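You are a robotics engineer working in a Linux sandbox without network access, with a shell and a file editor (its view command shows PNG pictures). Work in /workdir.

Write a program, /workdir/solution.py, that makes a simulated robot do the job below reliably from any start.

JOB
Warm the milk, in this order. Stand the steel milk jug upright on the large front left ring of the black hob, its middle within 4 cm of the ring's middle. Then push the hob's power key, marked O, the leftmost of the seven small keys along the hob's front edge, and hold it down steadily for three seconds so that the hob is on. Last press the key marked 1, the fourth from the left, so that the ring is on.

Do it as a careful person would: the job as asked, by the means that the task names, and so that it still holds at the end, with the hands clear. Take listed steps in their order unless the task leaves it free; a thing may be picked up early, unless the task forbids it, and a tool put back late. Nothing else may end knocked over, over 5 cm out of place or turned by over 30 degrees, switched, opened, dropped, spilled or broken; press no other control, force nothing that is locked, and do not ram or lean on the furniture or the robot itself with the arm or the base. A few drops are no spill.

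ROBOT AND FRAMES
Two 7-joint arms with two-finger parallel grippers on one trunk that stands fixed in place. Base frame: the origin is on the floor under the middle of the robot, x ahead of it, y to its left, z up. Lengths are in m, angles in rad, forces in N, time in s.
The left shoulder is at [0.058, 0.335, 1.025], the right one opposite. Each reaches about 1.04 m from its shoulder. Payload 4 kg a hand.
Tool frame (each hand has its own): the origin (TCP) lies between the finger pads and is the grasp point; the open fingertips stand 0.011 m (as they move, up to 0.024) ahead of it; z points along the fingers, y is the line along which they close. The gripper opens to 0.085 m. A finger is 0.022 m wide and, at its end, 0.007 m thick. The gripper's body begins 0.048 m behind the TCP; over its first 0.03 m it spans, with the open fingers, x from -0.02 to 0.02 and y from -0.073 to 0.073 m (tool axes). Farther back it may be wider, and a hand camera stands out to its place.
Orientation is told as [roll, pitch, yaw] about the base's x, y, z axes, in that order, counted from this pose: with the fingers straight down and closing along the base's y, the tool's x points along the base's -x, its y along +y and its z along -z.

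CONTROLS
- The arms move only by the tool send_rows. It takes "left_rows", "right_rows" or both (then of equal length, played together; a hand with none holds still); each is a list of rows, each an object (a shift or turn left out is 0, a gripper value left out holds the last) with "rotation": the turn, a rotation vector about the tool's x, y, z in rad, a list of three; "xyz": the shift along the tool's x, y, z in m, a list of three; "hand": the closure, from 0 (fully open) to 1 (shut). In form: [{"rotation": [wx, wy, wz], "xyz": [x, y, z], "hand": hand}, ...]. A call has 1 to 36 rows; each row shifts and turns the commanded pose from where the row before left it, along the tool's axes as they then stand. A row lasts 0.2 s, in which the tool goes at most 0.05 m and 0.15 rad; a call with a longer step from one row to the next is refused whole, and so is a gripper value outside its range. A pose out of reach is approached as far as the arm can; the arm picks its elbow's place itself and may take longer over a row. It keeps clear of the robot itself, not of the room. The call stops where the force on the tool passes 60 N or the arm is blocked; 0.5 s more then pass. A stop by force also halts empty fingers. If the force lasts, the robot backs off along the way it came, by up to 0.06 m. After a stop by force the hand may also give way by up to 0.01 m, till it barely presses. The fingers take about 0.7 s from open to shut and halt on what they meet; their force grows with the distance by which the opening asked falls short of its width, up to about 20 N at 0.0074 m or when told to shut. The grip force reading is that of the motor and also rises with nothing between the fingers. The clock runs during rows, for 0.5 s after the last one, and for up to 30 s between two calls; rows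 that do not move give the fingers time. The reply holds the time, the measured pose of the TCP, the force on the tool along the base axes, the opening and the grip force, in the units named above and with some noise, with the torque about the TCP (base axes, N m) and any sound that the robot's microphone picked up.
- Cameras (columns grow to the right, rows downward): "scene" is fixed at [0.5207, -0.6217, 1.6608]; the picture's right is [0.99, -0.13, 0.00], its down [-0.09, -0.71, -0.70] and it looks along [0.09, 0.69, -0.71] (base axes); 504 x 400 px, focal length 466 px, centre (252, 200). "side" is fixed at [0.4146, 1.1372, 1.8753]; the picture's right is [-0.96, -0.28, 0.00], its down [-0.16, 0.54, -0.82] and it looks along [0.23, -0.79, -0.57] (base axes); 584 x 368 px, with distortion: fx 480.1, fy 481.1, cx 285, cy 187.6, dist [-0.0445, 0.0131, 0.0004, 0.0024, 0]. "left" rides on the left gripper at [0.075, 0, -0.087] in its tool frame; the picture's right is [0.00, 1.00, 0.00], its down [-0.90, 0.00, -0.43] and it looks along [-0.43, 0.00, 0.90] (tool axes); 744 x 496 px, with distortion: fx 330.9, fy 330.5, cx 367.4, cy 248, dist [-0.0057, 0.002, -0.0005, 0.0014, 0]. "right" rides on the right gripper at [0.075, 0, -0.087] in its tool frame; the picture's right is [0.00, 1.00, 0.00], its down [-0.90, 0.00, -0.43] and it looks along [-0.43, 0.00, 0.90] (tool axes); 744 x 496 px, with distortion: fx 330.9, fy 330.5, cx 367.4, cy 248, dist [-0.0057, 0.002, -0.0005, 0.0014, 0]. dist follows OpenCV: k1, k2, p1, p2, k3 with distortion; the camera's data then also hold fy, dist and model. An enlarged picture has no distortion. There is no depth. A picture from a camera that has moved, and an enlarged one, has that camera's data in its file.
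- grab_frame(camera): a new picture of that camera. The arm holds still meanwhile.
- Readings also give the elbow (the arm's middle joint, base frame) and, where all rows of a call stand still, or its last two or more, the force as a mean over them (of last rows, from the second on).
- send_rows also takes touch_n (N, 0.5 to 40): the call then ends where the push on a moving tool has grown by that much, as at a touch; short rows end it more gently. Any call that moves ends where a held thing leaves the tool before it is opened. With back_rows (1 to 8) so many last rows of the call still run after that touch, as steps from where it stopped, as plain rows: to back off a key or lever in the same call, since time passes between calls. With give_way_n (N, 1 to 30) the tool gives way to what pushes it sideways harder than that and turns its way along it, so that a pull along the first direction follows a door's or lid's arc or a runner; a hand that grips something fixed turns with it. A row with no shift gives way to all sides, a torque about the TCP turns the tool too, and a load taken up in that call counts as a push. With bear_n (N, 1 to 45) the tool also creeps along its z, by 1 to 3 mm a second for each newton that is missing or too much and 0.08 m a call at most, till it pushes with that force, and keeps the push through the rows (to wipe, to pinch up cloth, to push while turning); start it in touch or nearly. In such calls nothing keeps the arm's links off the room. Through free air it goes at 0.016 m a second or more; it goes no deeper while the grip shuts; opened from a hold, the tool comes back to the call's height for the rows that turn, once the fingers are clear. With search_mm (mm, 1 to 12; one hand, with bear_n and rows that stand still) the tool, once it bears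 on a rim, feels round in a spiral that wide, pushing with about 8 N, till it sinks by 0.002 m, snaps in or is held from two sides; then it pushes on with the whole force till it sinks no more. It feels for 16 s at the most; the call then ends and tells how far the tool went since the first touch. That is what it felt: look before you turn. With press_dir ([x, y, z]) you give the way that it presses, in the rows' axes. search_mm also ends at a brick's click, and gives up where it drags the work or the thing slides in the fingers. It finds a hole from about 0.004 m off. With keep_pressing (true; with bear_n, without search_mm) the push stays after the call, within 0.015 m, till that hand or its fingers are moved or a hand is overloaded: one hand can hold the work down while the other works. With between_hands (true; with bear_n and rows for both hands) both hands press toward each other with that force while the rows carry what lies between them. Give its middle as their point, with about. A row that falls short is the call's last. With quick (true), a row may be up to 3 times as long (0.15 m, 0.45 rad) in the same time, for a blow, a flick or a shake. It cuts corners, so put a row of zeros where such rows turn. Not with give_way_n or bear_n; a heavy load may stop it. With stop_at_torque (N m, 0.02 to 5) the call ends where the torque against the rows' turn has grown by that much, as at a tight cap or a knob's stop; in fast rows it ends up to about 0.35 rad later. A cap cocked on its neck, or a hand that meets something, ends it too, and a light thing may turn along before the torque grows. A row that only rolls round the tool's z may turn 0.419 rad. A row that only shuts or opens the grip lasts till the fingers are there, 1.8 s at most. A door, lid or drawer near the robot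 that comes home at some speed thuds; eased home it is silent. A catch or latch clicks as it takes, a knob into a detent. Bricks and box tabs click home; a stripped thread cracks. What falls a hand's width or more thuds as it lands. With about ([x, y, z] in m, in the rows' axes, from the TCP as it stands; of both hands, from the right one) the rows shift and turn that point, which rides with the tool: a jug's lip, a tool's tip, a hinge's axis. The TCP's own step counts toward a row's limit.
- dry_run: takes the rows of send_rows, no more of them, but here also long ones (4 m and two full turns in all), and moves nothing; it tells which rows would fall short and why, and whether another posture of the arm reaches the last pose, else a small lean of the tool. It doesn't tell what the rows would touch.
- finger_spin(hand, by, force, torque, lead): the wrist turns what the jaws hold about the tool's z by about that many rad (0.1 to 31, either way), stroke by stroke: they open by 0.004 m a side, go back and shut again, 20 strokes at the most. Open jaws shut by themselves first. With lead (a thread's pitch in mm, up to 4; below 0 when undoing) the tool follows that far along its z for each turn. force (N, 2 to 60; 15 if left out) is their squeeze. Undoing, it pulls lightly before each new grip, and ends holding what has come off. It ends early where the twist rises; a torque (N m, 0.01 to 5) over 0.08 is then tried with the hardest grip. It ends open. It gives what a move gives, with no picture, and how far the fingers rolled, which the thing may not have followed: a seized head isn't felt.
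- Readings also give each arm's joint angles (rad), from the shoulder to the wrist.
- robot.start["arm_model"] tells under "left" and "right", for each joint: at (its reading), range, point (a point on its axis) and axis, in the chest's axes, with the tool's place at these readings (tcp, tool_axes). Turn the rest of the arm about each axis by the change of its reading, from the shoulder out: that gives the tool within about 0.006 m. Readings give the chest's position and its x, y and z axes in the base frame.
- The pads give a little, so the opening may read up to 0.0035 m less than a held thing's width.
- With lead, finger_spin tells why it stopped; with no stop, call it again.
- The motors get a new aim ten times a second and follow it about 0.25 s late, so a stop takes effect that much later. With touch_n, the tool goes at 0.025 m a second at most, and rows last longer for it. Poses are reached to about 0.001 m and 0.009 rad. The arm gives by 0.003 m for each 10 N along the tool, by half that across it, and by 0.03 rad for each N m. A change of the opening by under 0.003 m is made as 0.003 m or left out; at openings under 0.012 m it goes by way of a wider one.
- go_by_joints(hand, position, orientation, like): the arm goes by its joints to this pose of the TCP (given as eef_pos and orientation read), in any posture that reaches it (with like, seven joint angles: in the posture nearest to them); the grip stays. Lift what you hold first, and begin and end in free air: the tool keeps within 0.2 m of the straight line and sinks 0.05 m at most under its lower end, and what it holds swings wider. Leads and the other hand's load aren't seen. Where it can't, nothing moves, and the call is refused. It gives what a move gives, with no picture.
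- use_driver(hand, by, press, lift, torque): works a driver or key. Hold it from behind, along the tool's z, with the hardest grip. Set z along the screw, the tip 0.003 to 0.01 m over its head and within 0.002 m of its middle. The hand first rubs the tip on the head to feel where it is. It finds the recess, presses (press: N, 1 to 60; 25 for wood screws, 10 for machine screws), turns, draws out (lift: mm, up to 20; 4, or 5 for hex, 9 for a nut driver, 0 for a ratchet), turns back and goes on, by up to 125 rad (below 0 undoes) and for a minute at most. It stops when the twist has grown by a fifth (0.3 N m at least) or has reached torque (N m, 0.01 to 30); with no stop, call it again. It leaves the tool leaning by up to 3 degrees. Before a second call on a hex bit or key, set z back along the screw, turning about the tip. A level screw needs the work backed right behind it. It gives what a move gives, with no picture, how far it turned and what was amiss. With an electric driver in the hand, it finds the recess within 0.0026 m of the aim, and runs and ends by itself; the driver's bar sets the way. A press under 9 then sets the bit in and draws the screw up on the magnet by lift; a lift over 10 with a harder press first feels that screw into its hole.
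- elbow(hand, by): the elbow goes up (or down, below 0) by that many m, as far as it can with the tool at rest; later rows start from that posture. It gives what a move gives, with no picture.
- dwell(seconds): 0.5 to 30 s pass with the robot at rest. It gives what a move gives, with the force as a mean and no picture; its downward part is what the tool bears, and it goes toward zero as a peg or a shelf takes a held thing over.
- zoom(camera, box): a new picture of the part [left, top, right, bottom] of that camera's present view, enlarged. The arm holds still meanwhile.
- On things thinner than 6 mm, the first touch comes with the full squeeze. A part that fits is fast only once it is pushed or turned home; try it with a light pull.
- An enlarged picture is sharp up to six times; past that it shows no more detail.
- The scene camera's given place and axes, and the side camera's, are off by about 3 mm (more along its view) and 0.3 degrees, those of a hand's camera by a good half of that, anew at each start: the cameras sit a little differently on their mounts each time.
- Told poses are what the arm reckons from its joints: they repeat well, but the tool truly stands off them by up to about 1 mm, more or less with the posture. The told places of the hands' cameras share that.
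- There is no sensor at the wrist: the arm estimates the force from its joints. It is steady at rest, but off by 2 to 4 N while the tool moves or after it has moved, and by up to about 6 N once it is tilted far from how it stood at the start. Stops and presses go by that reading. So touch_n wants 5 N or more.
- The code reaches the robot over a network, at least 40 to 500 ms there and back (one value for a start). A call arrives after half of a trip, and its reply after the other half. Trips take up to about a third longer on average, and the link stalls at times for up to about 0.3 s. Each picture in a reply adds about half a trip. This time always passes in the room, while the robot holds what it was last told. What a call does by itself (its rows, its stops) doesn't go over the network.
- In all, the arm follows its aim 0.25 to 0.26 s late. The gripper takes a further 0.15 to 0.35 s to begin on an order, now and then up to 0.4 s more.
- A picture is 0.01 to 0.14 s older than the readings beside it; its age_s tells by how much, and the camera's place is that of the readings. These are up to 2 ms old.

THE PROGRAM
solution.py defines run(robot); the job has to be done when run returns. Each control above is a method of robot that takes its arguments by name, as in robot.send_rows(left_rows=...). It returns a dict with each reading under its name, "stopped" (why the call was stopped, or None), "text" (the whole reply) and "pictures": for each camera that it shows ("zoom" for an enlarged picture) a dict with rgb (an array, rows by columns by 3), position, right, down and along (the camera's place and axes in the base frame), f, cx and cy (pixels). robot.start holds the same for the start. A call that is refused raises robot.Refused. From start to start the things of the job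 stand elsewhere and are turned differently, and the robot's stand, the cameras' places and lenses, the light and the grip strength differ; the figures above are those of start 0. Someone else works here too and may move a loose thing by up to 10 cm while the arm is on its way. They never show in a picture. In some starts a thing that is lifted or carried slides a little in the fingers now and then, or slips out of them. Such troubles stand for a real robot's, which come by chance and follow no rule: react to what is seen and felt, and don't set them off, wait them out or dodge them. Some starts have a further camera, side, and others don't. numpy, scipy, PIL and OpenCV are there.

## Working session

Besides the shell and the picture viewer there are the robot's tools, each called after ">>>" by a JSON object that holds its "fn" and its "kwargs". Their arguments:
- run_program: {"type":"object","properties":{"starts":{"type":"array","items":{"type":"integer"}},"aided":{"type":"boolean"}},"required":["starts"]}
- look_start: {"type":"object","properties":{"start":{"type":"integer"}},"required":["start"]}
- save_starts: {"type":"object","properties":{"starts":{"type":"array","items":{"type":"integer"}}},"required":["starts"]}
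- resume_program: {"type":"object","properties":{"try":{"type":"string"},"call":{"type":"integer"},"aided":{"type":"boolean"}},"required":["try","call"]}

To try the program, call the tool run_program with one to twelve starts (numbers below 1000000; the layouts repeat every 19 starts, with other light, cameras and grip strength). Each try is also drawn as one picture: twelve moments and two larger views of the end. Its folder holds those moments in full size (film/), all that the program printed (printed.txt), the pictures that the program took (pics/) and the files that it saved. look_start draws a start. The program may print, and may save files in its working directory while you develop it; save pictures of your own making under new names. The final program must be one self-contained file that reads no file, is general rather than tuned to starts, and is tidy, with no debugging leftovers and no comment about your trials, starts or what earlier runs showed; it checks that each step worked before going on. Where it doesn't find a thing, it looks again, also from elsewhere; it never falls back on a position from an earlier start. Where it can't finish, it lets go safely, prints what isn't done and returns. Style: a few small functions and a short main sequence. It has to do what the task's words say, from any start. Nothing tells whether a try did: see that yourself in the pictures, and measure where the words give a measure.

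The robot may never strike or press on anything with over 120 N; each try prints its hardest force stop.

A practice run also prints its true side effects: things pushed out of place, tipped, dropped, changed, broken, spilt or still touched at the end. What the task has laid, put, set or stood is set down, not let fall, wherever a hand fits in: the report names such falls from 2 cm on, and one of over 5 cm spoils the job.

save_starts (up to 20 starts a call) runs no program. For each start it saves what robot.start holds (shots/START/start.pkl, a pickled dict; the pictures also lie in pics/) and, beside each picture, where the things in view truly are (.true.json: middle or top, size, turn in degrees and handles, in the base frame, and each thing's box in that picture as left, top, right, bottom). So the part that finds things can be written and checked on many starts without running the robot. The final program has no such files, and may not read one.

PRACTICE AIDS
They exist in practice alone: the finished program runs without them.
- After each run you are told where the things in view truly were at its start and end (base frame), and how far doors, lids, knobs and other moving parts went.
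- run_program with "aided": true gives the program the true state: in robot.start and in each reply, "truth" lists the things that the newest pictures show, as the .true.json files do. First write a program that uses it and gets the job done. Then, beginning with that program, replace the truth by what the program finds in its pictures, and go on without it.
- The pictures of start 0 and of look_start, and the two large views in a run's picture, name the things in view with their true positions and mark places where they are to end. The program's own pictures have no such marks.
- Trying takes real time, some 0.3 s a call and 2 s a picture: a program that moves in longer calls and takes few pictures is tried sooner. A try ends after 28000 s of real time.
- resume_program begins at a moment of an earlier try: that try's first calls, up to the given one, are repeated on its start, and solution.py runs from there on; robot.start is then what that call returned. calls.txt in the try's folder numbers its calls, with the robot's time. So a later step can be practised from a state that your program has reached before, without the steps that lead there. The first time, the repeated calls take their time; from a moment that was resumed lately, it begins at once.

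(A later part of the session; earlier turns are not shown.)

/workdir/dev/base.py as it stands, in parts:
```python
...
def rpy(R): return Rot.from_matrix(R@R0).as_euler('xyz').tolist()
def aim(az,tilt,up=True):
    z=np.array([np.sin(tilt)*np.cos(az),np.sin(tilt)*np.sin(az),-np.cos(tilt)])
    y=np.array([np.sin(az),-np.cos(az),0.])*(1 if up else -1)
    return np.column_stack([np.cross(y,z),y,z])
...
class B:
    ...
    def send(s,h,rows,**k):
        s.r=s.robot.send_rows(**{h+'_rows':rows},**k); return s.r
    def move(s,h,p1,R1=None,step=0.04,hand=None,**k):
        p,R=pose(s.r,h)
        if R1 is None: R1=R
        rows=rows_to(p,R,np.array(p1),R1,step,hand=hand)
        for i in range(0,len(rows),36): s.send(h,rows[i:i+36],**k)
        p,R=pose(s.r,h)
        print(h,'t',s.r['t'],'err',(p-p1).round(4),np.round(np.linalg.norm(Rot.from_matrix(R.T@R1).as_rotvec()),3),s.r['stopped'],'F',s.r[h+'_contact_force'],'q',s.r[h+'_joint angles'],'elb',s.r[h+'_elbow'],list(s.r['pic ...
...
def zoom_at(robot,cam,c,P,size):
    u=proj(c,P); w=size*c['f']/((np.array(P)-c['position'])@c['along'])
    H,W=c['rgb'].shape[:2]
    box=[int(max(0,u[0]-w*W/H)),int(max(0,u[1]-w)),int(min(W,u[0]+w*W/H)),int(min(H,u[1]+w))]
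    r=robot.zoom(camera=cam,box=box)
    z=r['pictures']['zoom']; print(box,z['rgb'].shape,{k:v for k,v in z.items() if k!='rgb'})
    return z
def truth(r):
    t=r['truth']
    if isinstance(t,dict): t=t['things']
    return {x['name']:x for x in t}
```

>>> {"fn": "run_program", "kwargs": {"starts": [2], "aided": true}}

```text
start 2: the program ran to its end; ended at 29 s after 21 calls; force stops 0; side effects: none; picture: runs/002_start2/film.png
truly, at the start (base frame, m): milk jug middle [0.779, 0.334, 0.924], turned 89.0 degrees; hob front left ring top [0.84, -0.119, 0.886], turned -90.0 degrees; hob power key middle [0.679, -0.136, 0.886], slid to -0.0 (shut 0.0, open 0.002); hob one zone key middle [0.679, -0.276, 0.886], slid to -0.0 (shut 0.0, open 0.002)
truly, at the end (base frame, m): milk jug middle [0.779, 0.334, 0.924], turned 89.0 degrees; hob front left ring top [0.84, -0.119, 0.886], turned -90.0 degrees; hob power key middle [0.679, -0.136, 0.886], slid to -0.0 (shut 0.0, open 0.002); hob one zone key middle [0.679, -0.276, 0.886], slid to -0.0 (shut 0.0, open 0.002); dishwasher tablet middle [0.7, 0.186, 0.891], turned 175.0 degrees; hob plus key middle [0.679, -0.216, 0.886], slid to -0.0 (shut 0.0, open 0.002); dishwasher tablet middle [0.7, 0.14, 0.891], turned 179.0 degrees; hob minus key middle [0.679, -0.176, 0.886], slid to -0.0 (shut 0.0, open 0.002); tablet dish middle [0.7, 0.14, 0.887], turned 180.0 degrees; dishwasher tablet middle [0.7, 0.094, 0.891], turned -177.0 degrees; hob two zone key middle [0.679, -0.316, 0.886], slid to -0.0 (shut 0.0, open 0.002); hob three zone key middle [0.679, -0.356, 0.886], slid to -0.0 (shut 0.0, open 0.002); hob four zone key middle [0.679, -0.396, 0.886], slid to -0.0 (shut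 0.0, open 0.002); coffee tamper middle [0.95, 0.24, 0.92], turned 180.0 degrees; oven mode dial middle [0.572, -0.096, 0.776], turned to -0.0 degrees (shut 0.0, open 270.0); oven temperature dial middle [0.571, -0.436, 0.776], turned to -0.0 degrees (shut 0.0, open 260.0)
truly, parts that move: hob power key slides from 0 (shut) to 2 (open) mm: -0 at the start, -0 to -0 on the way, -0 at the end; hob one zone key slides from 0 (shut) to 2 (open) mm: -0 at the start, -0 to -0 on the way, -0 at the end; hob plus key slides from 0 (shut) to 2 (open) mm: -0 at the start, -0 to -0 on the way, -0 at the end; hob minus key slides from 0 (shut) to 2 (open) mm: -0 at the start, -0 to -0 on the way, -0 at the end; hob two zone key slides from 0 (shut) to 2 (open) mm: -0 at the start, -0 to -0 on the way, -0 at the end; hob three zone key slides from 0 (shut) to 2 (open) mm: -0 at the start, -0 to -0 on the way, -0 at the end; oven mode dial turns from 0 (shut) to 270 (open) degrees: -0 at the start, -0 to -0 on the way, -0 at the end; hob four zone key slides from 0 (shut) to 2 (open) mm: -0 at the start, -0 to -0 on the way, -0 at the end
007, 1.777, 0.49, 0.852, -0.735] elb [0.0129, -0.3632, 1.442] []
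right t 15.3 err [0.0014 0.0002 0.0008] 0.003 None F [-1.2, -0.9, -2.5] q [0.356, 0.454, 0.147, 1.316, 0.021, 1.038, -0.243] elb [0.2362, -0.27, 1.403] []
[247, 132, 504, 303] (500, 744, 3) {'position': array([ 0.6812, -0.2006,  1.158 ]), 'right': array([ 0.    , -1.    ,  0.0046]), 'down': array([-9.956e-01,  5.000e-04,  9.460e-02]), 'along': array([-0.0946, -0.0046, -0.9956]), 'f': 956.9, 'cx': 349.1, 'cy': 338.4, 'age_s': 0.045}
left t 18.5 err [-0.0001 -0.0003 -0.0003] 0.005 None F [-3.7, -0.8, -1.9] q [-2.424, -0.614, -1.943, 1.798, -1.546, 0.648, 1.29] elb [0.237, 0.1571, 1.3652] []
[229, 149, 501, 330] (500, 744, 3) {'position': array([0.682 , 0.3335, 1.1545]), 'right': array([ 0.0011, -1.    ,  0.0057]), 'down': array([-0.9098, -0.0034, -0.4151]), 'along': array([ 0.4151, -0.0047, -0.9098]), 'f': 903.6, 'cx': 379.3, 'cy': 273.0, 'age_s': 0.039}
left t 22.3 err [ 0.007  -0.0152  0.0105] 0.137 None F [-3.5, -1.8, 0.1] q [-3.06, -1.152, -1.929, 1.948, -2.335, 2.051, 2.206] elb [0.444, 0.2852, 1.1899] []
[241, 157, 502, 331] (500, 744, 3) {'position': array([0.6075, 0.4465, 1.078 ]), 'right': array([-0.4914, -0.8706,  0.0212]), 'down': array([-0.5198,  0.2736, -0.8093]), 'along': array([ 0.6988, -0.4088, -0.587 ]), 'f': 941.9, 'cx': 360.8, 'cy': 261.3, 'age_s': 0.048}
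left t 26.5 err [-0.0005  0.0002  0.0005] 0.005 None F [-1.0, -0.6, 0.5] q [-1.944, -1.004, -1.915, 1.78, -2.423, -0.227, 1.299] elb [0.1768, -0.009, 1.2461] []
[237, 157, 497, 331] (500, 744, 3) {'position': array([0.6385, 0.2259, 1.1125]), 'right': array([ 0.5701, -0.8216, -0.0013]), 'down': array([-0.5876, -0.4066, -0.6995]), 'along': array([ 0.5742,  0.3996, -0.7146]), 'f': 945.4, 'cx': 373.7, 'cy': 261.3, 'age_s': 0.032}
[278, 95, 342, 146] (400, 504, 3) {'position': array([ 0.5491, -0.4355,  1.8449]), 'right': array([ 0.9942, -0.1076,  0.    ]), 'down': array([-0.0929, -0.8579, -0.5054]), 'along': array([ 0.0544,  0.5024, -0.8629]), 'f': 3414.2, 'cx': -202.9, 'cy': 823.5, 'age_s': 0.083}
[168, 271, 249, 322] (372, 584, 3) {'position': array([0.4406, 0.8808, 2.1268]), 'right': array([-0.9699, -0.2437,  0.    ]), 'down': array([-0.187 ,  0.744 , -0.6415]), 'along': array([ 0.1563, -0.6221, -0.7672]), 'f': 3425.5, 'cx': 841.6, 'cy': -593.1, 'age_s': 0.045}
left hand would fall short: row 1 (row 1: joint 1, 5 at its end (1 is at the shoulder); short by 0.061 m and 0.0 rad; no clear posture reaches the last pose from here)
```

```bash
cd /workdir/runs/002_start2; ls . pics; cat calls.txt | cut -c1-150; sed -n 2,40p printed.txt | cut -c1-250; cat > /workdir/dev/m.py <<'E'
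import sys,cv2,numpy as np
out,cols,w=sys.argv[1],int(sys.argv[2]),int(sys.argv[3]); ims=[cv2.imread(f) for f in sys.argv[4:]]
ims=[cv2.resize(i,(w,int(w*i.shape[0]/i.shape[1])),interpolation=cv2.INTER_AREA) for i in ims]
h=max(i.shape[0] for i in ims); ims=[np.pad(i,((0,h-i.shape[0]),(0,0),(0,0))) for i in ims]
while len(ims)%cols: ims.append(ims[0]*0)
cv2.imwrite(out,np.vstack([np.hstack(ims[i:i+cols]) for i in range(0,len(ims),cols)]))
E
python /workdir/dev/m.py /tmp/a.png 3 620 pics/*.png
```

```text
.:
calls.txt
film
film.png
pics
printed.txt
solution.py

pics:
000_left.json
000_left.png
000_right.json
000_right.png
000_scene.json
000_scene.png
000_side.json
000_side.png
006_left.json
006_left.png
007_right.json
007_right.png
010_right.json
010_right.png
011_zoom.json
011_zoom.png
014_left.json
014_left.png
015_zoom.json
015_zoom.png
017_left.json
017_left.png
018_zoom.json
018_zoom.png
021_left.json
021_left.png
022_zoom.json
022_zoom.png
023_zoom.json
023_zoom.png
024_zoom.json
024_zoom.png
1 3.7 s send_rows
2 7.7 s send_rows
3 10.1 s send_rows
4 12.3 s send_rows
5 12.7 s grab_frame
6 13.2 s grab_frame
7 15.3 s send_rows
8 15.7 s grab_frame
9 16.1 s zoom
10 18.5 s send_rows
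11 18.8 s grab_frame
12 19.3 s zoom
13 22.3 s send_rows
14 22.6 s grab_frame
15 23.1 s zoom
16 26.5 s send_rows
17 26.8 s grab_frame
18 27.4 s zoom
19 27.8 s zoom
20 28.3 s zoom
21 28.8 s dry_run
t: 3.7
left_eef_pos: [0.3458, 0.532, 1.1957]
left_orientation: [0.0, -0.002, 3.138]
left_contact_force: [0.0, 0.8, -0.5]
left_ft_torque: [0.05, -0.05, 0.03]
left_grip_width: 0.0852
left_finger_force: 0.1
left_joint angles: [-1.463, 0.227, -1.121, 1.25, 0.209, 1.789, 0.4]
left_elbow: [0.061, 0.4201, 1.436]
right_eef_pos: [0.3389, -0.1647, 1.1951]
right_orientation: [0.0, 0.0, -0.002]
right_contact_force: [0.1, 0.1, -0.6]
right_ft_torque: [-0.01, 0.0, 0.0]
right_grip_width: 0.0852
right_finger_force: 0.0
right_joint angles: [0.548, 0.037, 0.017, 1.346, 0.0, 1.761, 2.609]
right_elbow: [0.0759, -0.327, 1.4449]
left joints allow a turn about the tool's z of: [3.142, -3.491]
chest position: [0.0001, -0.0001, 1.0249]
chest axes: [[1.0, 0.0, 0.0], [0.0, 1.0, 0.0], [0.0, 0.0, 1.0]]
t: 7.7
left_eef_pos: [0.3458, 0.532, 1.1959]
left_orientation: [0.0, 0.0, -3.14]
left_contact_force: [-0.4, 0.2, -0.4]
left_ft_torque: [0.1, -0.15, 0.01]
left_grip_width: 0.0852
left_finger_force: 0.0
left_joint angles: [-1.461, 0.227, -1.119, 1.248, 0.209, 1.789, 0.396]
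left_elbow: [0.061, 0.419, 1.4359]
right_eef_pos: [0.3389, -0.1649, 1.1951]
right_orientation: [0.0, -0.002, 3.138]
right_contact_force: [-0.2, -0.2, -1.6]
right_ft_torque: [-0.17, 0.01, 0.06]
right_grip_width: 0.0852
right_finger_force: 0.1
right_joint angles: [0.576, 0.037, 0.049, 1.344, -0.003, 1.763, -0.531]
right_elbow: [0.0761, -0.3259, 1.445]
right joints allow a turn about the tool's z of: [2.443, -3.491]
chest position: [0.0001, -0.0001, 1.0249]
```

View /tmp/a.png

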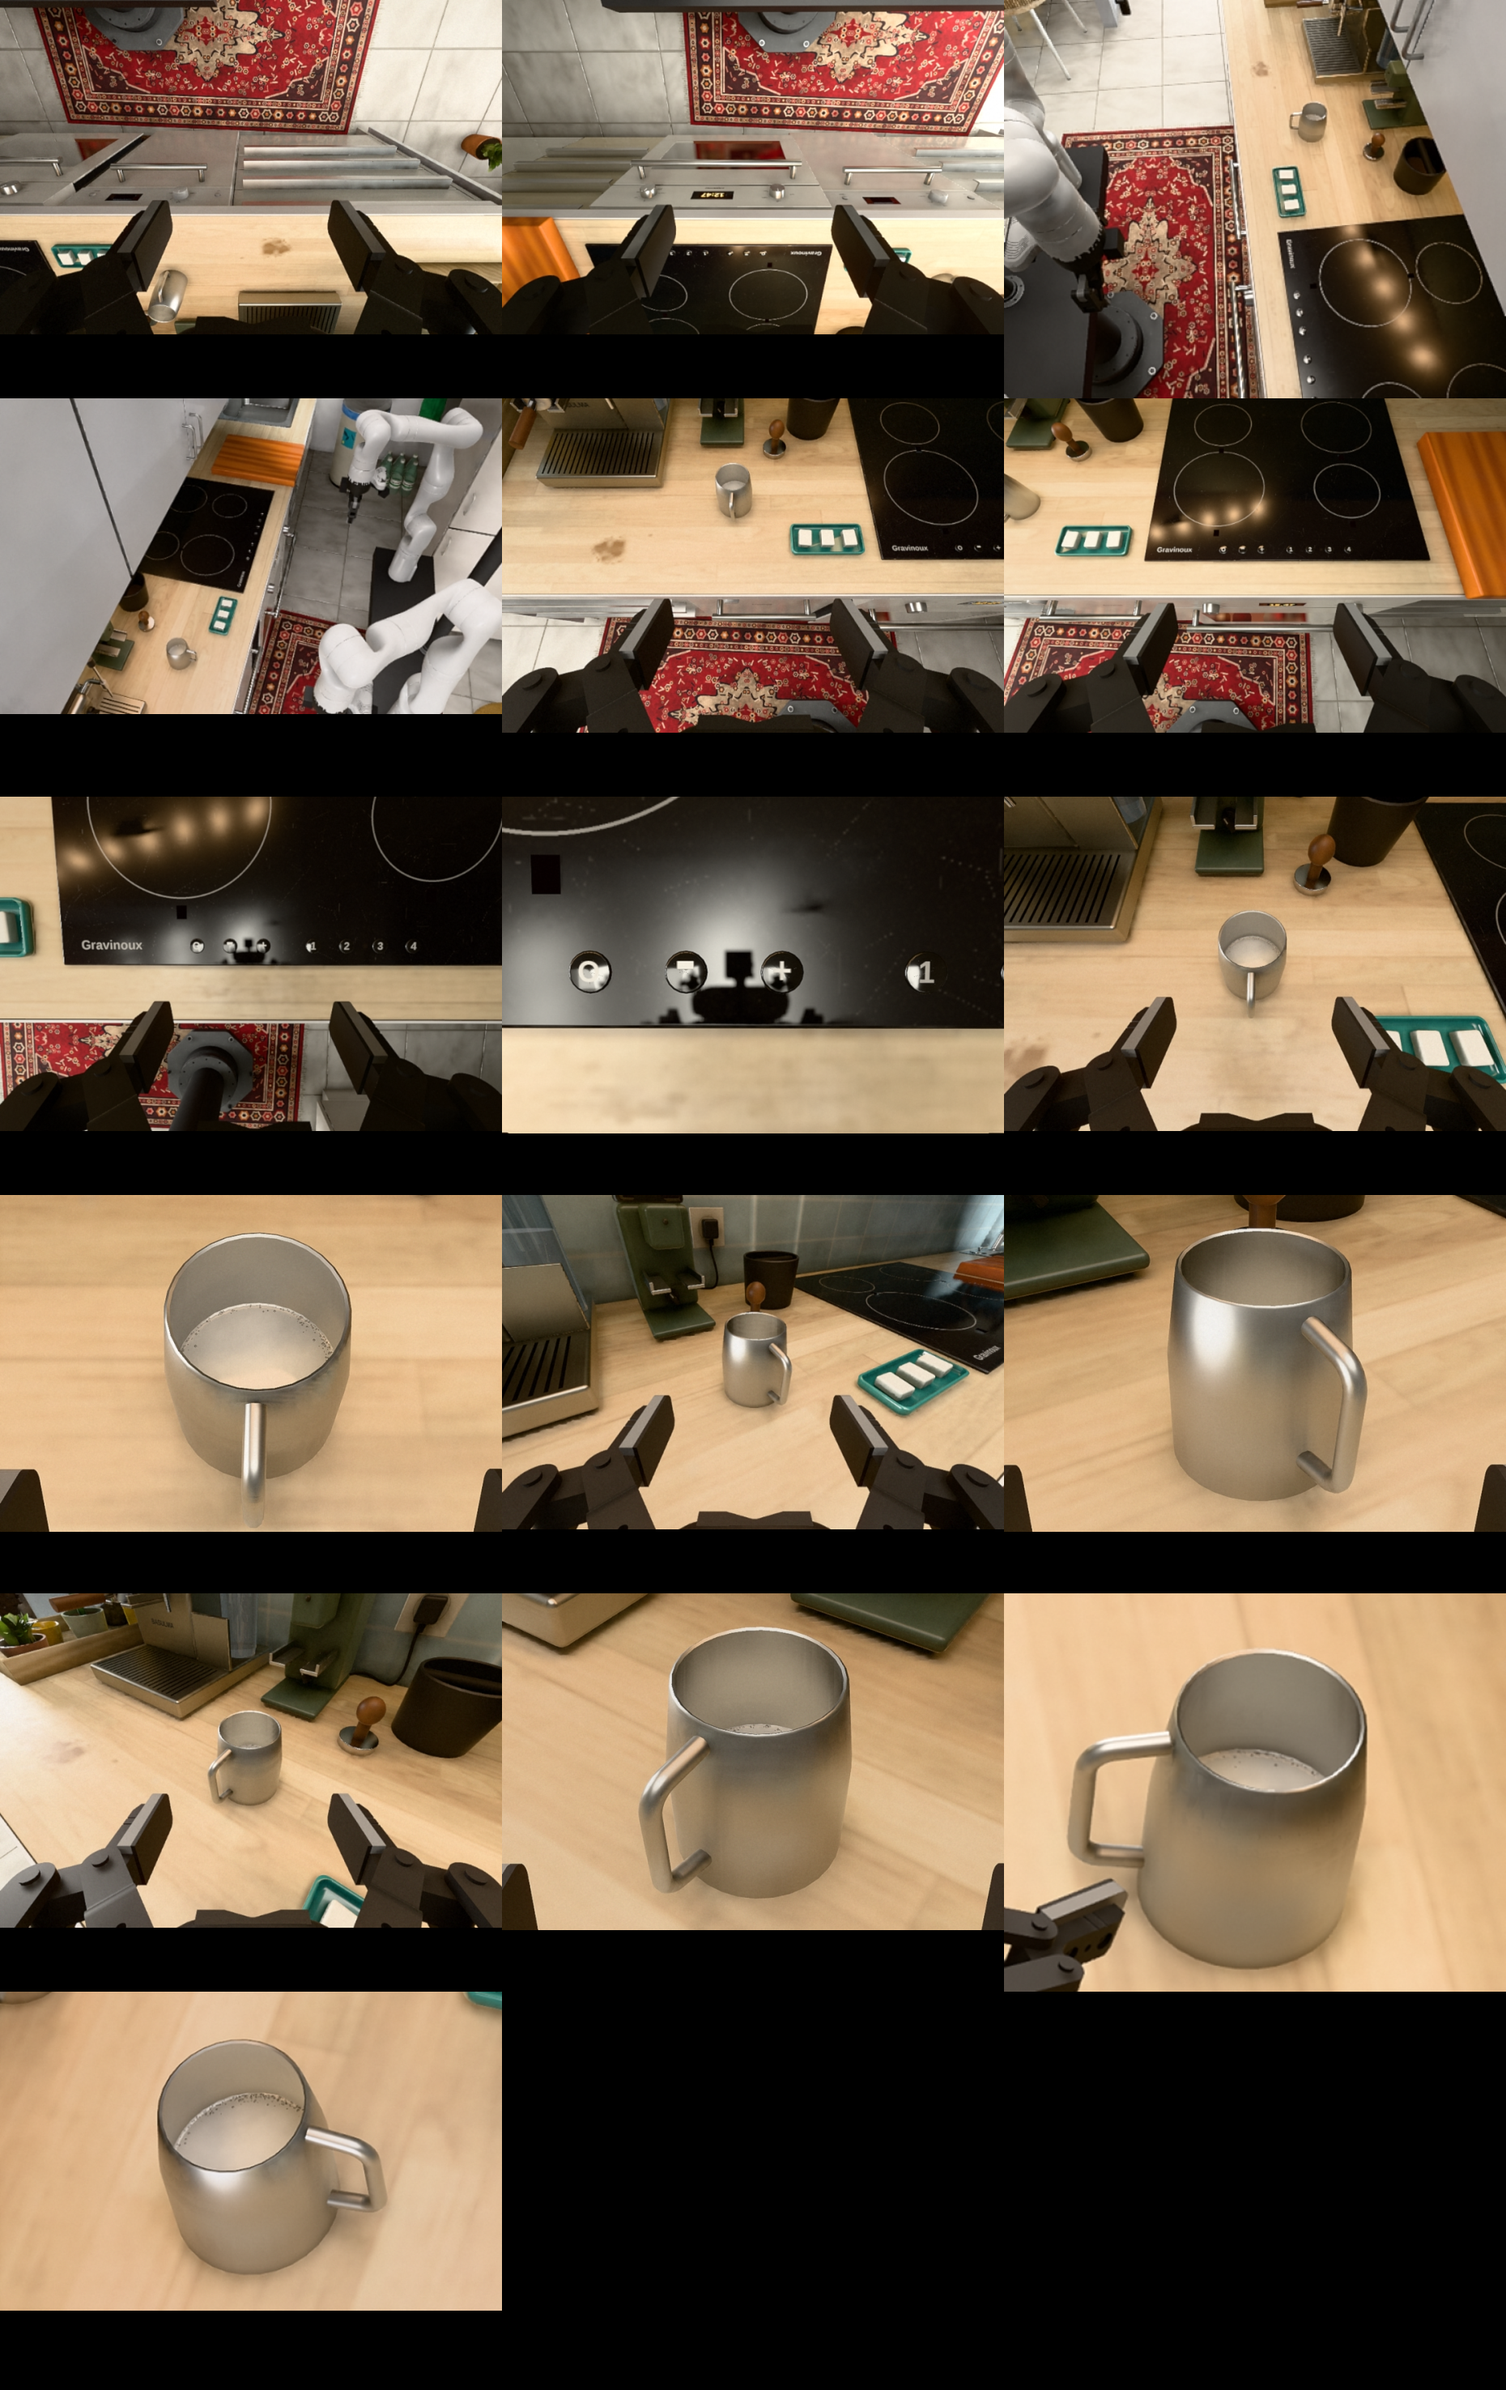

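```bash
cd /workdir/dev && cat > util.py <<'E'
import json,cv2,numpy as np,pickle,glob
def load(path):
    c=json.load(open(path[:-4]+'.json')); c={k:(np.array(v) if isinstance(v,list) else v) for k,v in c.items()}
    c['rgb']=cv2.imread(path)[:,:,::-1].copy(); return c
def project(c,P):
    d=np.asarray(P,float)-c['position']; z=d@c['along']; x=d@c['right']/z; y=d@c['down']/z
    if 'dist' in c:
        k1,k2,p1,p2,k3=c['dist']; r=x*x+y*y; g=1+r*(k1+r*(k2+r*k3))
        x,y=x*g+2*p1*x*y+p2*(r+2*x*x),y*g+p1*(r+2*y*y)+2*p2*x*y
    return np.stack([c['cx']+c['f']*x,c['cy']+c.get('fy',c['f'])*y],-1)
def ray(c,u,v):
    x=(u-c['cx'])/c['f'];y=(v-c['cy'])/c.get('fy',c['f'])
    if 'dist' in c: x,y=cv2.undistortPoints(np.array([[[x,y]]],float),np.eye(3),c['dist'])[0,0]
    d=c['along']+x*c['right']+y*c['down']; return d/np.linalg.norm(d)
def onz(c,u,v,z):
    d=ray(c,u,v); return c['position']+d*(z-c['position'][2])/d[2]
def save(p,im): cv2.imwrite(p,np.ascontiguousarray(im[:,:,::-1]))
def things(i):
    th={}
    for f in glob.glob(f'/workdir/shots/{i}/pics/*.true.json'):
        for t in json.load(open(f))['things']: th[t['name']]=t
    return th
def start(i): return pickle.load(open(f'/workdir/shots/{i}/start.pkl','rb'))
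E
cat > f1.py <<'E'
from util import *
J=np.array([0.779+0.0145,0.334,0.88]); ha=np.radians(179)
prof=[(0,0.036),(0.004,0.038),(0.053,0.038),(0.088,0.032)]
hd=[(0.033,0.078),(0.058,0.074),(0.063,0.066),(0.061,0.028),(0.055,0.022),(0.037,0.022)]
ims=[]
for n in ['015','018','022','023']:
    c=load(f'../runs/002_start2/pics/{n}_zoom.png'); im=c['rgb'].copy()
    a=np.linspace(0,2*np.pi,90)
    for z,r in prof:
        for u in project(c,J+np.c_[r*np.cos(a),r*np.sin(a),a*0+z]): cv2.circle(im,tuple(np.round(u).astype(int)),1,(0,0,255),-1)
    u=project(c,[J+[r*np.cos(ha),r*np.sin(ha),z] for r,z in hd]); cv2.polylines(im,[np.round(u).astype(np.int32)],0,(255,0,0))
    x=int(project(c,J)[0]); im=np.pad(im,((0,500-im.shape[0]),(200,200),(0,0)))[:,x-30:x+430]; ims.append(im)
save('/tmp/a.png',np.hstack(ims))
# hob orthophoto
c=load('../runs/002_start2/pics/007_right.png')
X,Y=np.meshgrid(np.arange(0.40,-0.25,-0.001),np.arange(0.25,-0.55,-0.001),indexing='ij')
u=project(c,np.stack([X+0.84,Y-0.119,X*0+0.886],-1)).astype(np.float32)-0.5
im=cv2.remap(c['rgb'],u[...,0],u[...,1],cv2.INTER_CUBIC); save('/tmp/b.png',im)
E
python f1.py
```

```text
(no output)
```

View /tmp/a.png

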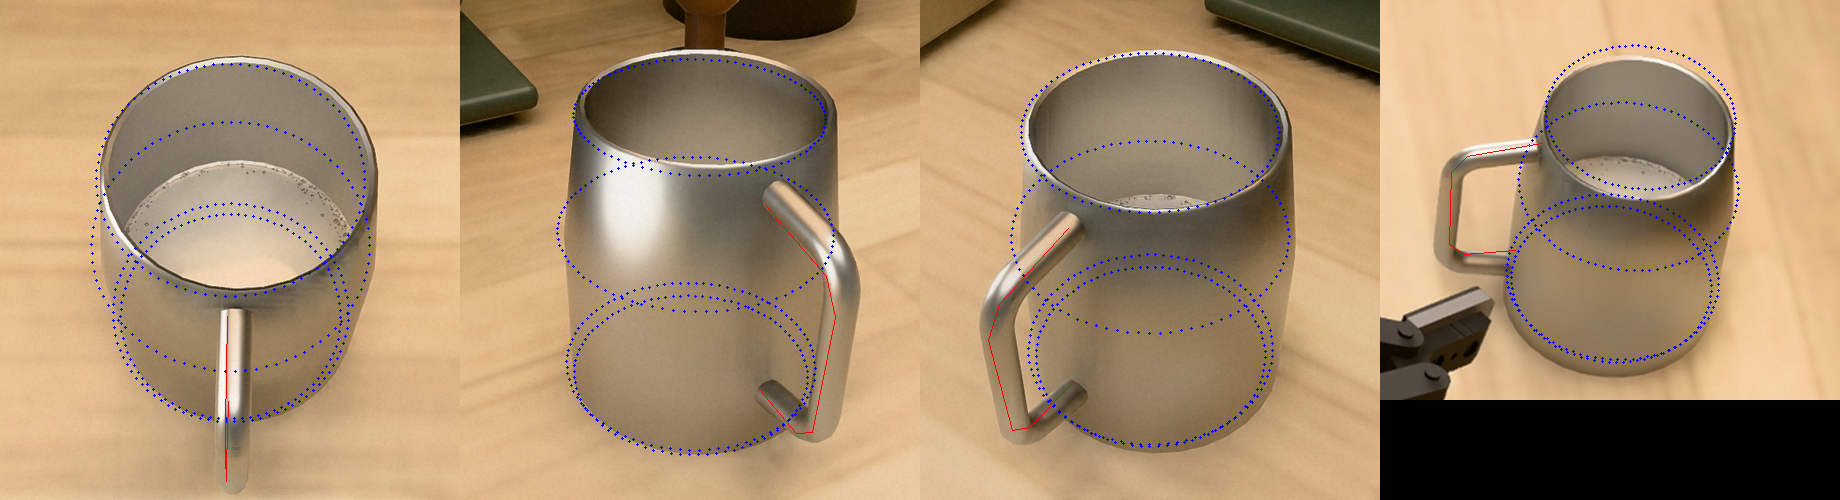

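View /tmp/b.png

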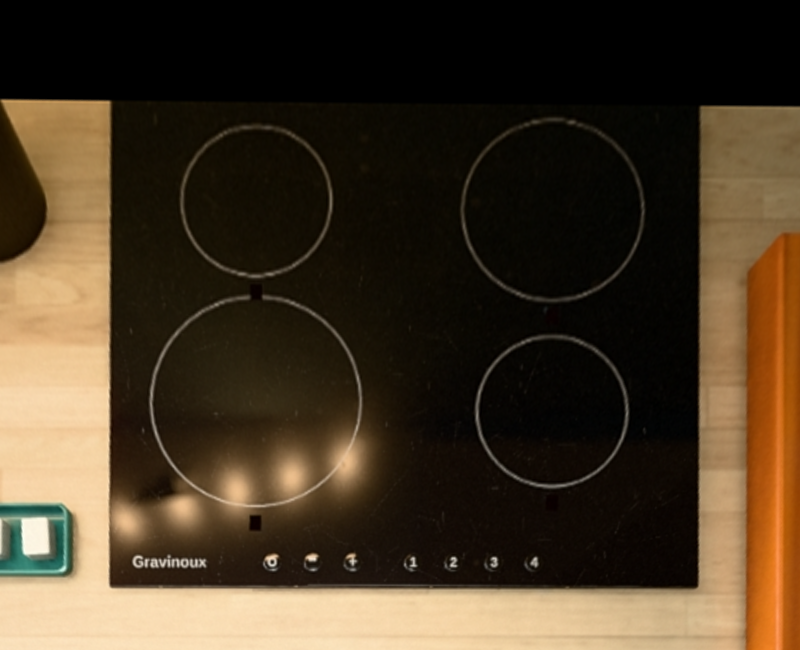

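```bash
cd /workdir/dev && cat >> base.py <<'E'
def joints(b,h,p,R):
    sh=np.array([0.058,0.335 if h=='left' else -0.335]); w=np.array(p)-0.31*R[:,2]
    az=np.arctan2(w[1]-sh[1],w[0]-sh[0])
    b.r=b.robot.go_by_joints(hand=h,position=list(map(float,p)),orientation=rpy(R),like=[float(-az if h=='left' else az),0.3,0,1.6,0,0.6,0])
    print(h,'joints t',b.r['t'],b.r[h+'_eef_pos'],b.r[h+'_joint angles'],b.r[h+'_elbow'],b.r['stopped'])
def jugtrue(r):
    j=truth(r)['milk jug']; ha=np.radians(j['yaw']+90); J=np.array(j['centre'])-0.0145*np.array([np.cos(ha),np.sin(ha),0]); J[2]=j['foot_top_z'][0]
    return J,ha,j
E
cat > e2.py <<'E'
def run(robot):
    b=B(robot); T=truth(robot.start)
    J,ha,j=jugtrue(robot.start)
    ring=np.array(T['hob front left ring']['top'])
    joints(b,'left',[0.55,0.3,1.2],aim(0,np.radians(50)))
    joints(b,'right',[0.5,-0.3,1.2],aim(0,np.radians(50)))
    R=aim(ha+np.pi,np.radians(55)); G=J+[0,0,0.058]
    b.move('left',G-0.1*R[:,2],R)
    for s in (0.012,0.008,0.004,0,-0.004,-0.008,-0.012):
        b.move('left',G-s*R[:,2],R,step=0.015)
        r=robot.grab_frame(camera='left'); print(s,jugtrue(r)[2])
    zoom_at(robot,'scene',robot.start['pictures']['scene'],J+[-0.04,0,0.07],0.09)
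    b.move('left',G-0.03*R[:,2],R,step=0.015)
    J,ha,j=jugtrue(robot.grab_frame(camera='left')); G=J+[0,0,0.06]
    b.move('left',G-0.005*R[:,2],R,step=0.015)
    print(b.send('left',[{'hand':1}])['text'][:400])
    b.move('left',G-0.005*R[:,2]+[0,0,0.025],R,step=0.01)
    print(jugtrue(robot.grab_frame(camera='left'))[2],b.r['left_grip_width'])
    R1=aim(np.radians(-30),np.radians(55)); P=ring+[0,0,0.06]-0.005*R1[:,2]
    b.move('left',P+[0,0,0.019],R1,step=0.025)
    print(jugtrue(robot.grab_frame(camera='left'))[2],b.r['left_grip_width'])
    b.move('left',P-[0,0,0.004],R1,step=0.003,touch_n=6); print(b.r['text'])
    print(b.send('left',[{'hand':0}])['text'][:400])
    b.move('left',P-0.15*R1[:,2],R1,step=0.025)
    print(jugtrue(robot.grab_frame(camera='left'))[2])
    b.move('left',[0.55,0.25,1.15],aim(np.radians(-30),np.radians(55)))
    Rk=aim(0,np.radians(25)); tip=np.array([-0.011,0,0.024])
    for name,n in (('hob power key',18),('hob one zone key',2)):
        K=np.array(T[name]['handles'][0])-Rk@tip
        b.move('right',K+[0,0,0.04],Rk,hand=1)
        robot.grab_frame(camera='right')
        b.move('right',K+[0,0,0.006],Rk,step=0.02)
        b.move('right',K-[0,0,0.006],Rk,step=0.002,touch_n=6); print(b.r['text'])
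        r=robot.grab_frame(camera='right'); print(truth(r)[name])
        b.send('right',[{}]*n,bear_n=10,press_dir=(Rk.T@[0,0,-1]).tolist()); print(b.r['text'])
        r=robot.grab_frame(camera='right'); print(truth(r)[name])
        b.move('right',K+[0,0,0.08],Rk); print(b.r['text'][-300:])
        robot.grab_frame(camera='right')
    b.move('right',[0.6,-0.2,1.1],aim(0,np.radians(45)))
    robot.grab_frame(camera='right')
E
cat base.py e2.py > ../solution.py
```

```text
(no output)
```

>>> {"fn": "run_program", "kwargs": {"starts": [2], "aided": true}}

```text
start 2: the program ran to its end; ended at 80 s after 51 calls; force stops 0; side effects: spilled 7 ml or g; something was spilt; picture: runs/003_start2/film.png
truly, at the start (base frame, m): milk jug middle [0.779, 0.334, 0.924], turned 89.0 degrees; hob front left ring top [0.84, -0.119, 0.886], turned -90.0 degrees; hob power key middle [0.679, -0.136, 0.886], slid to -0.0 (shut 0.0, open 0.002); hob one zone key middle [0.679, -0.276, 0.886], slid to -0.0 (shut 0.0, open 0.002)
truly, at the end (base frame, m): milk jug middle [0.826, -0.115, 0.93], turned 75.0 degrees; hob front left ring top [0.84, -0.119, 0.886], turned -90.0 degrees; hob power key middle [0.679, -0.136, 0.886], slid to -0.0 (shut 0.0, open 0.002); hob one zone key middle [0.679, -0.276, 0.886], slid to -0.0 (shut 0.0, open 0.002); hob plus key middle [0.679, -0.216, 0.886], slid to -0.0 (shut 0.0, open 0.002); hob minus key middle [0.679, -0.176, 0.886], slid to -0.0 (shut 0.0, open 0.002); hob two zone key middle [0.679, -0.316, 0.886], slid to -0.0 (shut 0.0, open 0.002); hob three zone key middle [0.679, -0.356, 0.886], slid to -0.0 (shut 0.0, open 0.002); hob four zone key middle [0.679, -0.396, 0.886], slid to -0.0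 (shut 0.0, open 0.002); dishwasher tablet middle [0.7, 0.186, 0.891], turned 175.0 degrees; dishwasher tablet middle [0.7, 0.14, 0.891], turned 179.0 degrees; tablet dish middle [0.7, 0.14, 0.887], turned 180.0 degrees; dishwasher tablet middle [0.7, 0.094, 0.891], turned -177.0 degrees; oven mode dial middle [0.572, -0.096, 0.776], turned to -0.0 degrees (shut 0.0, open 270.0); oven temperature dial middle [0.571, -0.436, 0.776], turned to -0.0 degrees (shut 0.0, open 260.0)
truly, parts that move: hob power key slides from 0 (shut) to 2 (open) mm: -0 at the start, -0 to 1.4 on the way, -0 at the end; hob one zone key slides from 0 (shut) to 2 (open) mm: -0 at the start, -0 to 1.4 on the way, -0 at the end; espresso machine steam wand slides from 0 (shut) to 75 (open) mm: 75 at the start, 75 to 75 on the way, 75 at the end; dishwasher program dial turns from 0 (shut) to 240 (open) degrees: 0 at the start, 0 to 0 on the way, 0 at the end; hob two zone key slides from 0 (shut) to 2 (open) mm: -0 at the start, -0 to -0 on the way, -0 at the end; hob three zone key slides from 0 (shut) to 2 (open) mm: -0 at the start, -0 to -0 on the way, -0 at the end; hob plus key slides from 0 (shut) to 2 (open) mm: -0 at the start, -0 to -0 on the way, -0 at the end; hob minus key slides from 0 (shut) to 2 (open) mm: -0 at the start, -0 to -0 on the way, -0 at the end
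9127]
right_orientation: [-0.001, 0.437, -3.14]
right_contact_force: [-0.8, 0.7, 1.9]
right_ft_torque: [-0.25, -0.36, 0.08]
right_grip_width: 0.0
right_finger_force: 16.6
right_joint angles: [-0.127, 0.627, -0.372, 1.585, 0.508, 0.578, -0.506]
right_elbow: [0.3021, -0.367, 1.367]
right joints allow a turn about the tool's z of: [3.84, -4.014]
chest position: [-0.0001, 0.0001, 1.0247]
chest axes: [[1.0, 0.0, 0.0], [0.0, 1.0, 0.0], [0.0, 0.0, 1.0]]
heard: click
stopped in row 7 (right hand): the force on the tool changed by as much as was asked; the commanded pose now lies on the row's line, as far along as the tool got
{'name': 'hob one zone key', 'centre': [0.679, -0.276, 0.885], 'handles': [[0.679, -0.276, 0.887]], 'moves': 'slides', 'axis': [0.0, 0.0, -1.0], 'now': 0.0007, 'shut_open': [0.0, 0.002]}
t: 75.1
left_eef_pos: [0.5508, 0.2505, 1.15]
left_orientation: [0.0, 0.963, 2.62]
left_contact_force: [-1.9, -1.0, -0.5]
left_mean force: [-1.86, -0.95, -0.52]
left_ft_torque: [0.14, -0.1, 0.17]
left_grip_width: 0.0852
left_finger_force: 0.1
left_joint angles: [-1.546, 0.408, -1.772, 1.97, 0.044, 0.347, 0.442]
left_elbow: [0.0508, 0.4919, 1.413]
right_eef_pos: [0.6787, -0.276, 0.9122]
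right_orientation: [0.0, 0.44, -3.14]
right_contact_force: [-2.9, 0.3, 6.7]
right_mean force: [-2.63, 0.36, 5.17]
right_ft_torque: [-0.3, -0.34, -0.01]
right_grip_width: 0.0
right_finger_force: 17.0
right_joint angles: [-0.124, 0.625, -0.368, 1.588, 0.51, 0.572, -0.51]
right_elbow: [0.3022, -0.3661, 1.3671]
right joints allow a turn about the tool's z of: [3.84, -4.014]
chest position: [-0.0003, 0.0002, 1.0247]
chest axes: [[1.0, 0.0, 0.0002], [0.0, 1.0, -0.0001], [-0.0002, 0.0001, 1.0]]
{'name': 'hob one zone key', 'centre': [0.679, -0.276, 0.885], 'handles': [[0.679, -0.276, 0.886]], 'moves': 'slides', 'axis': [0.0, 0.0, -1.0], 'now': 0.0014, 'shut_open': [0.0, 0.002]}
right t 77.0 err [-0.0002  0.     -0.0056] 0.003 None F [-1.0, -1.7, -2.4] q [-0.164, 0.546, -0.438, 1.463, 0.421, 0.778, -0.41] elb [0.2719, -0.371, 1.386] []
finger_force: 21.9
right_joint angles: [-0.164, 0.546, -0.438, 1.463, 0.421, 0.778, -0.41]
right_elbow: [0.2719, -0.371, 1.386]
right joints allow a turn about the tool's z of: [3.665, -3.84]
chest position: [0.0, 0.0001, 1.0247]
chest axes: [[1.0, 0.0, -0.0001], [0.0, 1.0, 0.0], [0.0001, 0.0, 1.0]]
right t 79.8 err [0.0019 0.0005 0.0004] 0.009 None F [-1.4, -1.4, -1.7] q [0.105, 0.159, -0.318, 1.812, 0.675, 0.541, -0.874] elb [0.1249, -0.329, 1.4411] []
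```

```bash
cd /workdir/runs/003_start2; ls pics | grep png | tr '\n' ' '; grep -v -E "^(chest|left_joint|right_joint|left_elbow|right_elbow|.*_ft_torque|.*_orientation|.*joints allow|right_grip|right_finger)" printed.txt | sed -e "s/'name': 'milk jug', //; s/'size'.*'yaw'/yaw/; s/, 'box.*//; s/ elb .*//; s/'handles.*'now/now/" | cut -c1-170 | head -100
```

```text
000_left.png 000_right.png 000_scene.png 000_side.png 007_left.png 010_left.png 012_left.png 014_left.png 016_left.png 019_left.png 021_left.png 022_zoom.png 025_left.png 030_left.png 033_left.png 038_left.png 042_right.png 045_right.png 048_right.png 050_right.png 052_right.png 056_right.png 058_right.png 061_right.png 063_right.png left joints t 7.3 [0.5504, 0.2999, 1.2005] [0.058, -0.133, -0.049, 1.836, 0.143, 0.576, -0.194] [0.005, 0.3388, 1.442] None
right joints t 16.2 [0.5003, -0.3002, 1.1998] [-0.087, -0.257, -0.157, 1.923, 0.042, 0.606, -0.106] [-0.0479, -0.3259, 1.432] None
left t 18.4 err [ 0.0003 -0.0003 -0.0003] 0.004 None F [-2.8, -2.2, -0.3] q [-0.051, 0.454, -0.03, 1.936, 0.131, -0.208, -0.091]
left t 20.5 err [ 0.0005 -0.0002  0.0005] 0.005 None F [-2.7, -2.0, 1.0] q [-0.03, 0.667, -0.012, 1.744, 0.119, -0.236, -0.087]
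0.012 {'centre': [0.779, 0.334, 0.924], yaw: 89.0, 'tilt': 0, 'foot_top_z': [0.88, 0.968]}
left t 21.9 err [-0.0002 -0.0006  0.0001] 0.003 None F [-3.5, -1.9, 1.1] q [-0.028, 0.674, -0.012, 1.731, 0.119, -0.223, -0.087]
0.008 {'centre': [0.78, 0.334, 0.924], yaw: 89.0, 'tilt': 0, 'foot_top_z': [0.88, 0.968]}
left t 23.8 err [-0.0005  0.0004  0.0024] 0.007 None F [-4.6, -0.9, 5.4] q [-0.028, 0.679, -0.012, 1.719, 0.115, -0.216, -0.091]
0.004 {'centre': [0.782, 0.334, 0.924], yaw: 89.0, 'tilt': 0, 'foot_top_z': [0.88, 0.968]}
left t 25.3 err [ 0.0003 -0.      0.0049] 0.008 None F [-5.1, -1.8, 9.3] q [-0.03, 0.688, -0.014, 1.709, 0.122, -0.22, -0.086]
0 {'centre': [0.786, 0.334, 0.924], yaw: 88.0, 'tilt': 0, 'foot_top_z': [0.88, 0.968]}
left t 26.8 err [ 0.0001 -0.0002  0.0065] 0.006 None F [-9.2, -1.3, 16.4] q [-0.028, 0.693, -0.014, 1.689, 0.115, -0.197, -0.091]
-0.004 {'centre': [0.79, 0.334, 0.924], yaw: 89.0, 'tilt': 0, 'foot_top_z': [0.88, 0.968]}
left t 28.4 err [ 0.0004 -0.0002  0.0088] 0.006 None F [-10.3, -2.6, 25.5] q [-0.028, 0.7, -0.014, 1.679, 0.12, -0.197, -0.086]
-0.008 {'centre': [0.793, 0.333, 0.924], yaw: 88.0, 'tilt': 0, 'foot_top_z': [0.88, 0.968]}
left t 29.9 err [ 0.0014 -0.0003  0.0112] 0.004 None F [-12.5, -1.7, 34.7] q [-0.037, 0.709, -0.024, 1.667, 0.126, -0.197, -0.091]
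-0.012 {'centre': [0.797, 0.334, 0.924], yaw: 88.0, 'tilt': 0, 'foot_top_z': [0.88, 0.968]}
[254, 82, 339, 149] (400, 504, 3) {'position': array([ 0.5491, -0.4355,  1.8449]), 'right': array([ 0.9942, -0.1076,  0.    ]), 'down': array([-0.0929, -0.8579, -0.5054])
left t 32.3 err [-0.0014  0.0012 -0.0342] 0.009 None F [-1.3, -3.2, 0.9] q [-0.012, 0.684, 0.01, 1.815, 0.096, -0.314, -0.079]
left t 34.8 err [-0.0002 -0.0011  0.    ] 0.005 None F [-3.6, -0.6, -0.4] q [-0.052, 0.791, -0.049, 1.47, 0.134, -0.073, -0.082]
t: 36.7
left_eef_pos: [0.8532, 0.337, 0.9435]
left_contact_force: [-2.9, -2.0, 0.0]
left_mean force: [-3.11, -1.21, -0.05]
left_grip_width: 0.0723
left_finger_force: 27.0
right_eef_pos: [0.5002, -0.3, 1.1999]
right_ori
left t 38.1 err [ 0.0008 -0.0001 -0.0007] 0.001 None F [-1.8, -0.8, -4.0] q [-0.058, 0.757, -0.059, 1.45, 0.134, -0.024, -0.082]
{'centre': [0.845, 0.334, 0.948], yaw: 104.0, 'tilt': 0, 'foot_top_z': [0.904, 0.992]} 0.0723
left t 43.3 err [-0.0014 -0.0005 -0.0004] 0.004 None F [-1.9, -0.4, -3.2] q [0.506, 0.979, -0.04, 0.962, 0.108, 0.246, -0.082]
{'centre': [0.825, -0.116, 0.948], yaw: 75.0, 'tilt': 0, 'foot_top_z': [0.904, 0.992]} 0.0723
left t 46.6 err [ 0.     -0.      0.0044] 0.007 stopped in row 8 (left hand): the force on the tool changed by as much as was asked; the commanded pose now lies on the ro
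t: 46.6
left_eef_pos: [0.8365, -0.117, 0.9493]
left_contact_force: [-4.0, -2.6, 1.5]
left_grip_width: 0.0723
left_finger_force: 26.6
right_eef_pos: [0.5002, -0.3, 1.1999]
right_contact_force: [-1.6, -2.1, -0.1]
stopped in row 8 (left hand): the force on the tool changed by as much as was asked; the commanded pose now lies on the row's line, as far along as the tool got
t: 48.0
left_eef_pos: [0.8365, -0.117, 0.9492]
left_contact_force: [-3.5, -2.7, 1.0]
left_mean force: [-3.5, -2.8, 1.01]
left_grip_width: 0.0852
left_finger_force: 0.0
right_eef_pos: [0.5002, -0.3001, 1.1999]
right_ori
left t 50.0 err [-0.0015  0.0005 -0.0009] 0.004 None F [-2.6, -2.7, -0.5] q [0.51, 0.621, -0.019, 1.468, 0.103, 0.091, -0.096]
{'centre': [0.826, -0.115, 0.93], yaw: 75.0, 'tilt': 0, 'foot_top_z': [0.886, 0.974]}
left t 53.6 err [ 0.0008  0.     -0.0001] 0.004 None F [-1.6, -2.1, -1.3] q [-1.548, 0.407, -1.773, 1.972, 0.044, 0.346, 0.442]
right t 56.2 err [0.0006 0.0014 0.0007] 0.002 None F [-1.1, -0.4, -1.6] q [0.171, 0.644, -0.361, 1.389, 0.555, 0.798, -0.747]
right t 58.1 err [-0.0004 -0.0006 -0.0007] 0.002 None F [-1.8, -1.7, -1.9] q [0.183, 0.675, -0.326, 1.45, 0.585, 0.705, -0.787]
right t 60.1 err [-0.0001 -0.0002  0.004 ] 0.004 None F [-2.7, -2.0, 3.2] q [0.192, 0.684, -0.314, 1.461, 0.592, 0.686, -0.799]
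t: 60.1
left_eef_pos: [0.551, 0.2504, 1.1499]
left_contact_force: [-2.2, -2.9, -0.8]
left_grip_width: 0.0852
left_finger_force: 0.1
right_eef_pos: [0.6787, -0.1362, 0.9124]
right_contact_force: [-2.7, -2.0, 3.2]
heard: click
{'name': 'hob power key', 'centre': [0.679, -0.136, 0.885], now': 0.0014, 'shut_open': [0.0, 0.002]}
t: 65.1
left_eef_pos: [0.5507, 0.2504, 1.15]
left_contact_force: [-2.3, -2.9, -0.8]
left_mean force: [-2.27, -2.89, -0.78]
left_grip_width: 0.0852
left_finger_force: 0.0
right_eef_pos: [0.6787, -0.1362, 0.9123]
right_contact_force: [-5.4, -2.9, 10.7]
right_mean force: [-5.09, -2.87, 9.64]
{'name': 'hob power key', 'centre': [0.679, -0.136, 0.885], now': 0.0014, 'shut_open': [0.0, 0.002]}
right t 67.0 err [ 0.0002  0.0005 -0.0082] 0.002 None F [-0.6, -1.0, -2.0] q [0.166, 0.614, -0.368, 1.333, 0.51, 0.876, -0.689]
_force: 22.0
right t 69.1 err [-0.0003 -0.0001 -0.0003] 0.004 None F [-1.0, -1.3, -1.6] q [-0.162, 0.581, -0.428, 1.525, 0.468, 0.686, -0.456]
right t 70.8 err [ 0.0004 -0.0002 -0.    ] 0.008 None F [-0.7, -1.1, -2.4] q [-0.129, 0.618, -0.379, 1.571, 0.501, 0.602, -0.508]
right t 73.3 err [-0.      0.      0.0043] 0.002 stopped in row 7 (right hand): the force on the tool changed by as much as was asked; the commanded pose now lies on the 
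t: 73.3
left_eef_pos: [0.551, 0.2505, 1.1499]
left_contact_force: [-1.9, -0.9, -0.5]
left_grip_width: 0.0852
left_finger_force: 0.1
right_eef_pos: [0.6788, -0.276, 0.9127]
right_contact_force: [-0.8, 0.7, 1.9]
heard: click
stopped in row 7 (right hand): the force on the tool changed by as much as was asked; the commanded pose now lies on the row's line, as far along as the tool got
{'name': 'hob one zone key', 'centre': [0.679, -0.276, 0.885], now': 0.0007, 'shut_open': [0.0, 0.002]}
t: 75.1
left_eef_pos: [0.5508, 0.2505, 1.15]
left_contact_force: [-1.9, -1.0, -0.5]
left_mean force: [-1.86, -0.95, -0.52]
left_grip_width: 0.0852
left_finger_force: 0.1
right_eef_pos: [0.6787, -0.276, 0.9122]
right_contact_force: [-2.9, 0.3, 6.7]
right_mean force: [-2.63, 0.36, 5.17]
{'name': 'hob one zone key', 'centre': [0.679, -0.276, 0.885], now': 0.0014, 'shut_open': [0.0, 0.002]}
right t 77.0 err [-0.0002  0.     -0.0056] 0.003 None F [-1.0, -1.7, -2.4] q [-0.164, 0.546, -0.438, 1.463, 0.421, 0.778, -0.41]
```

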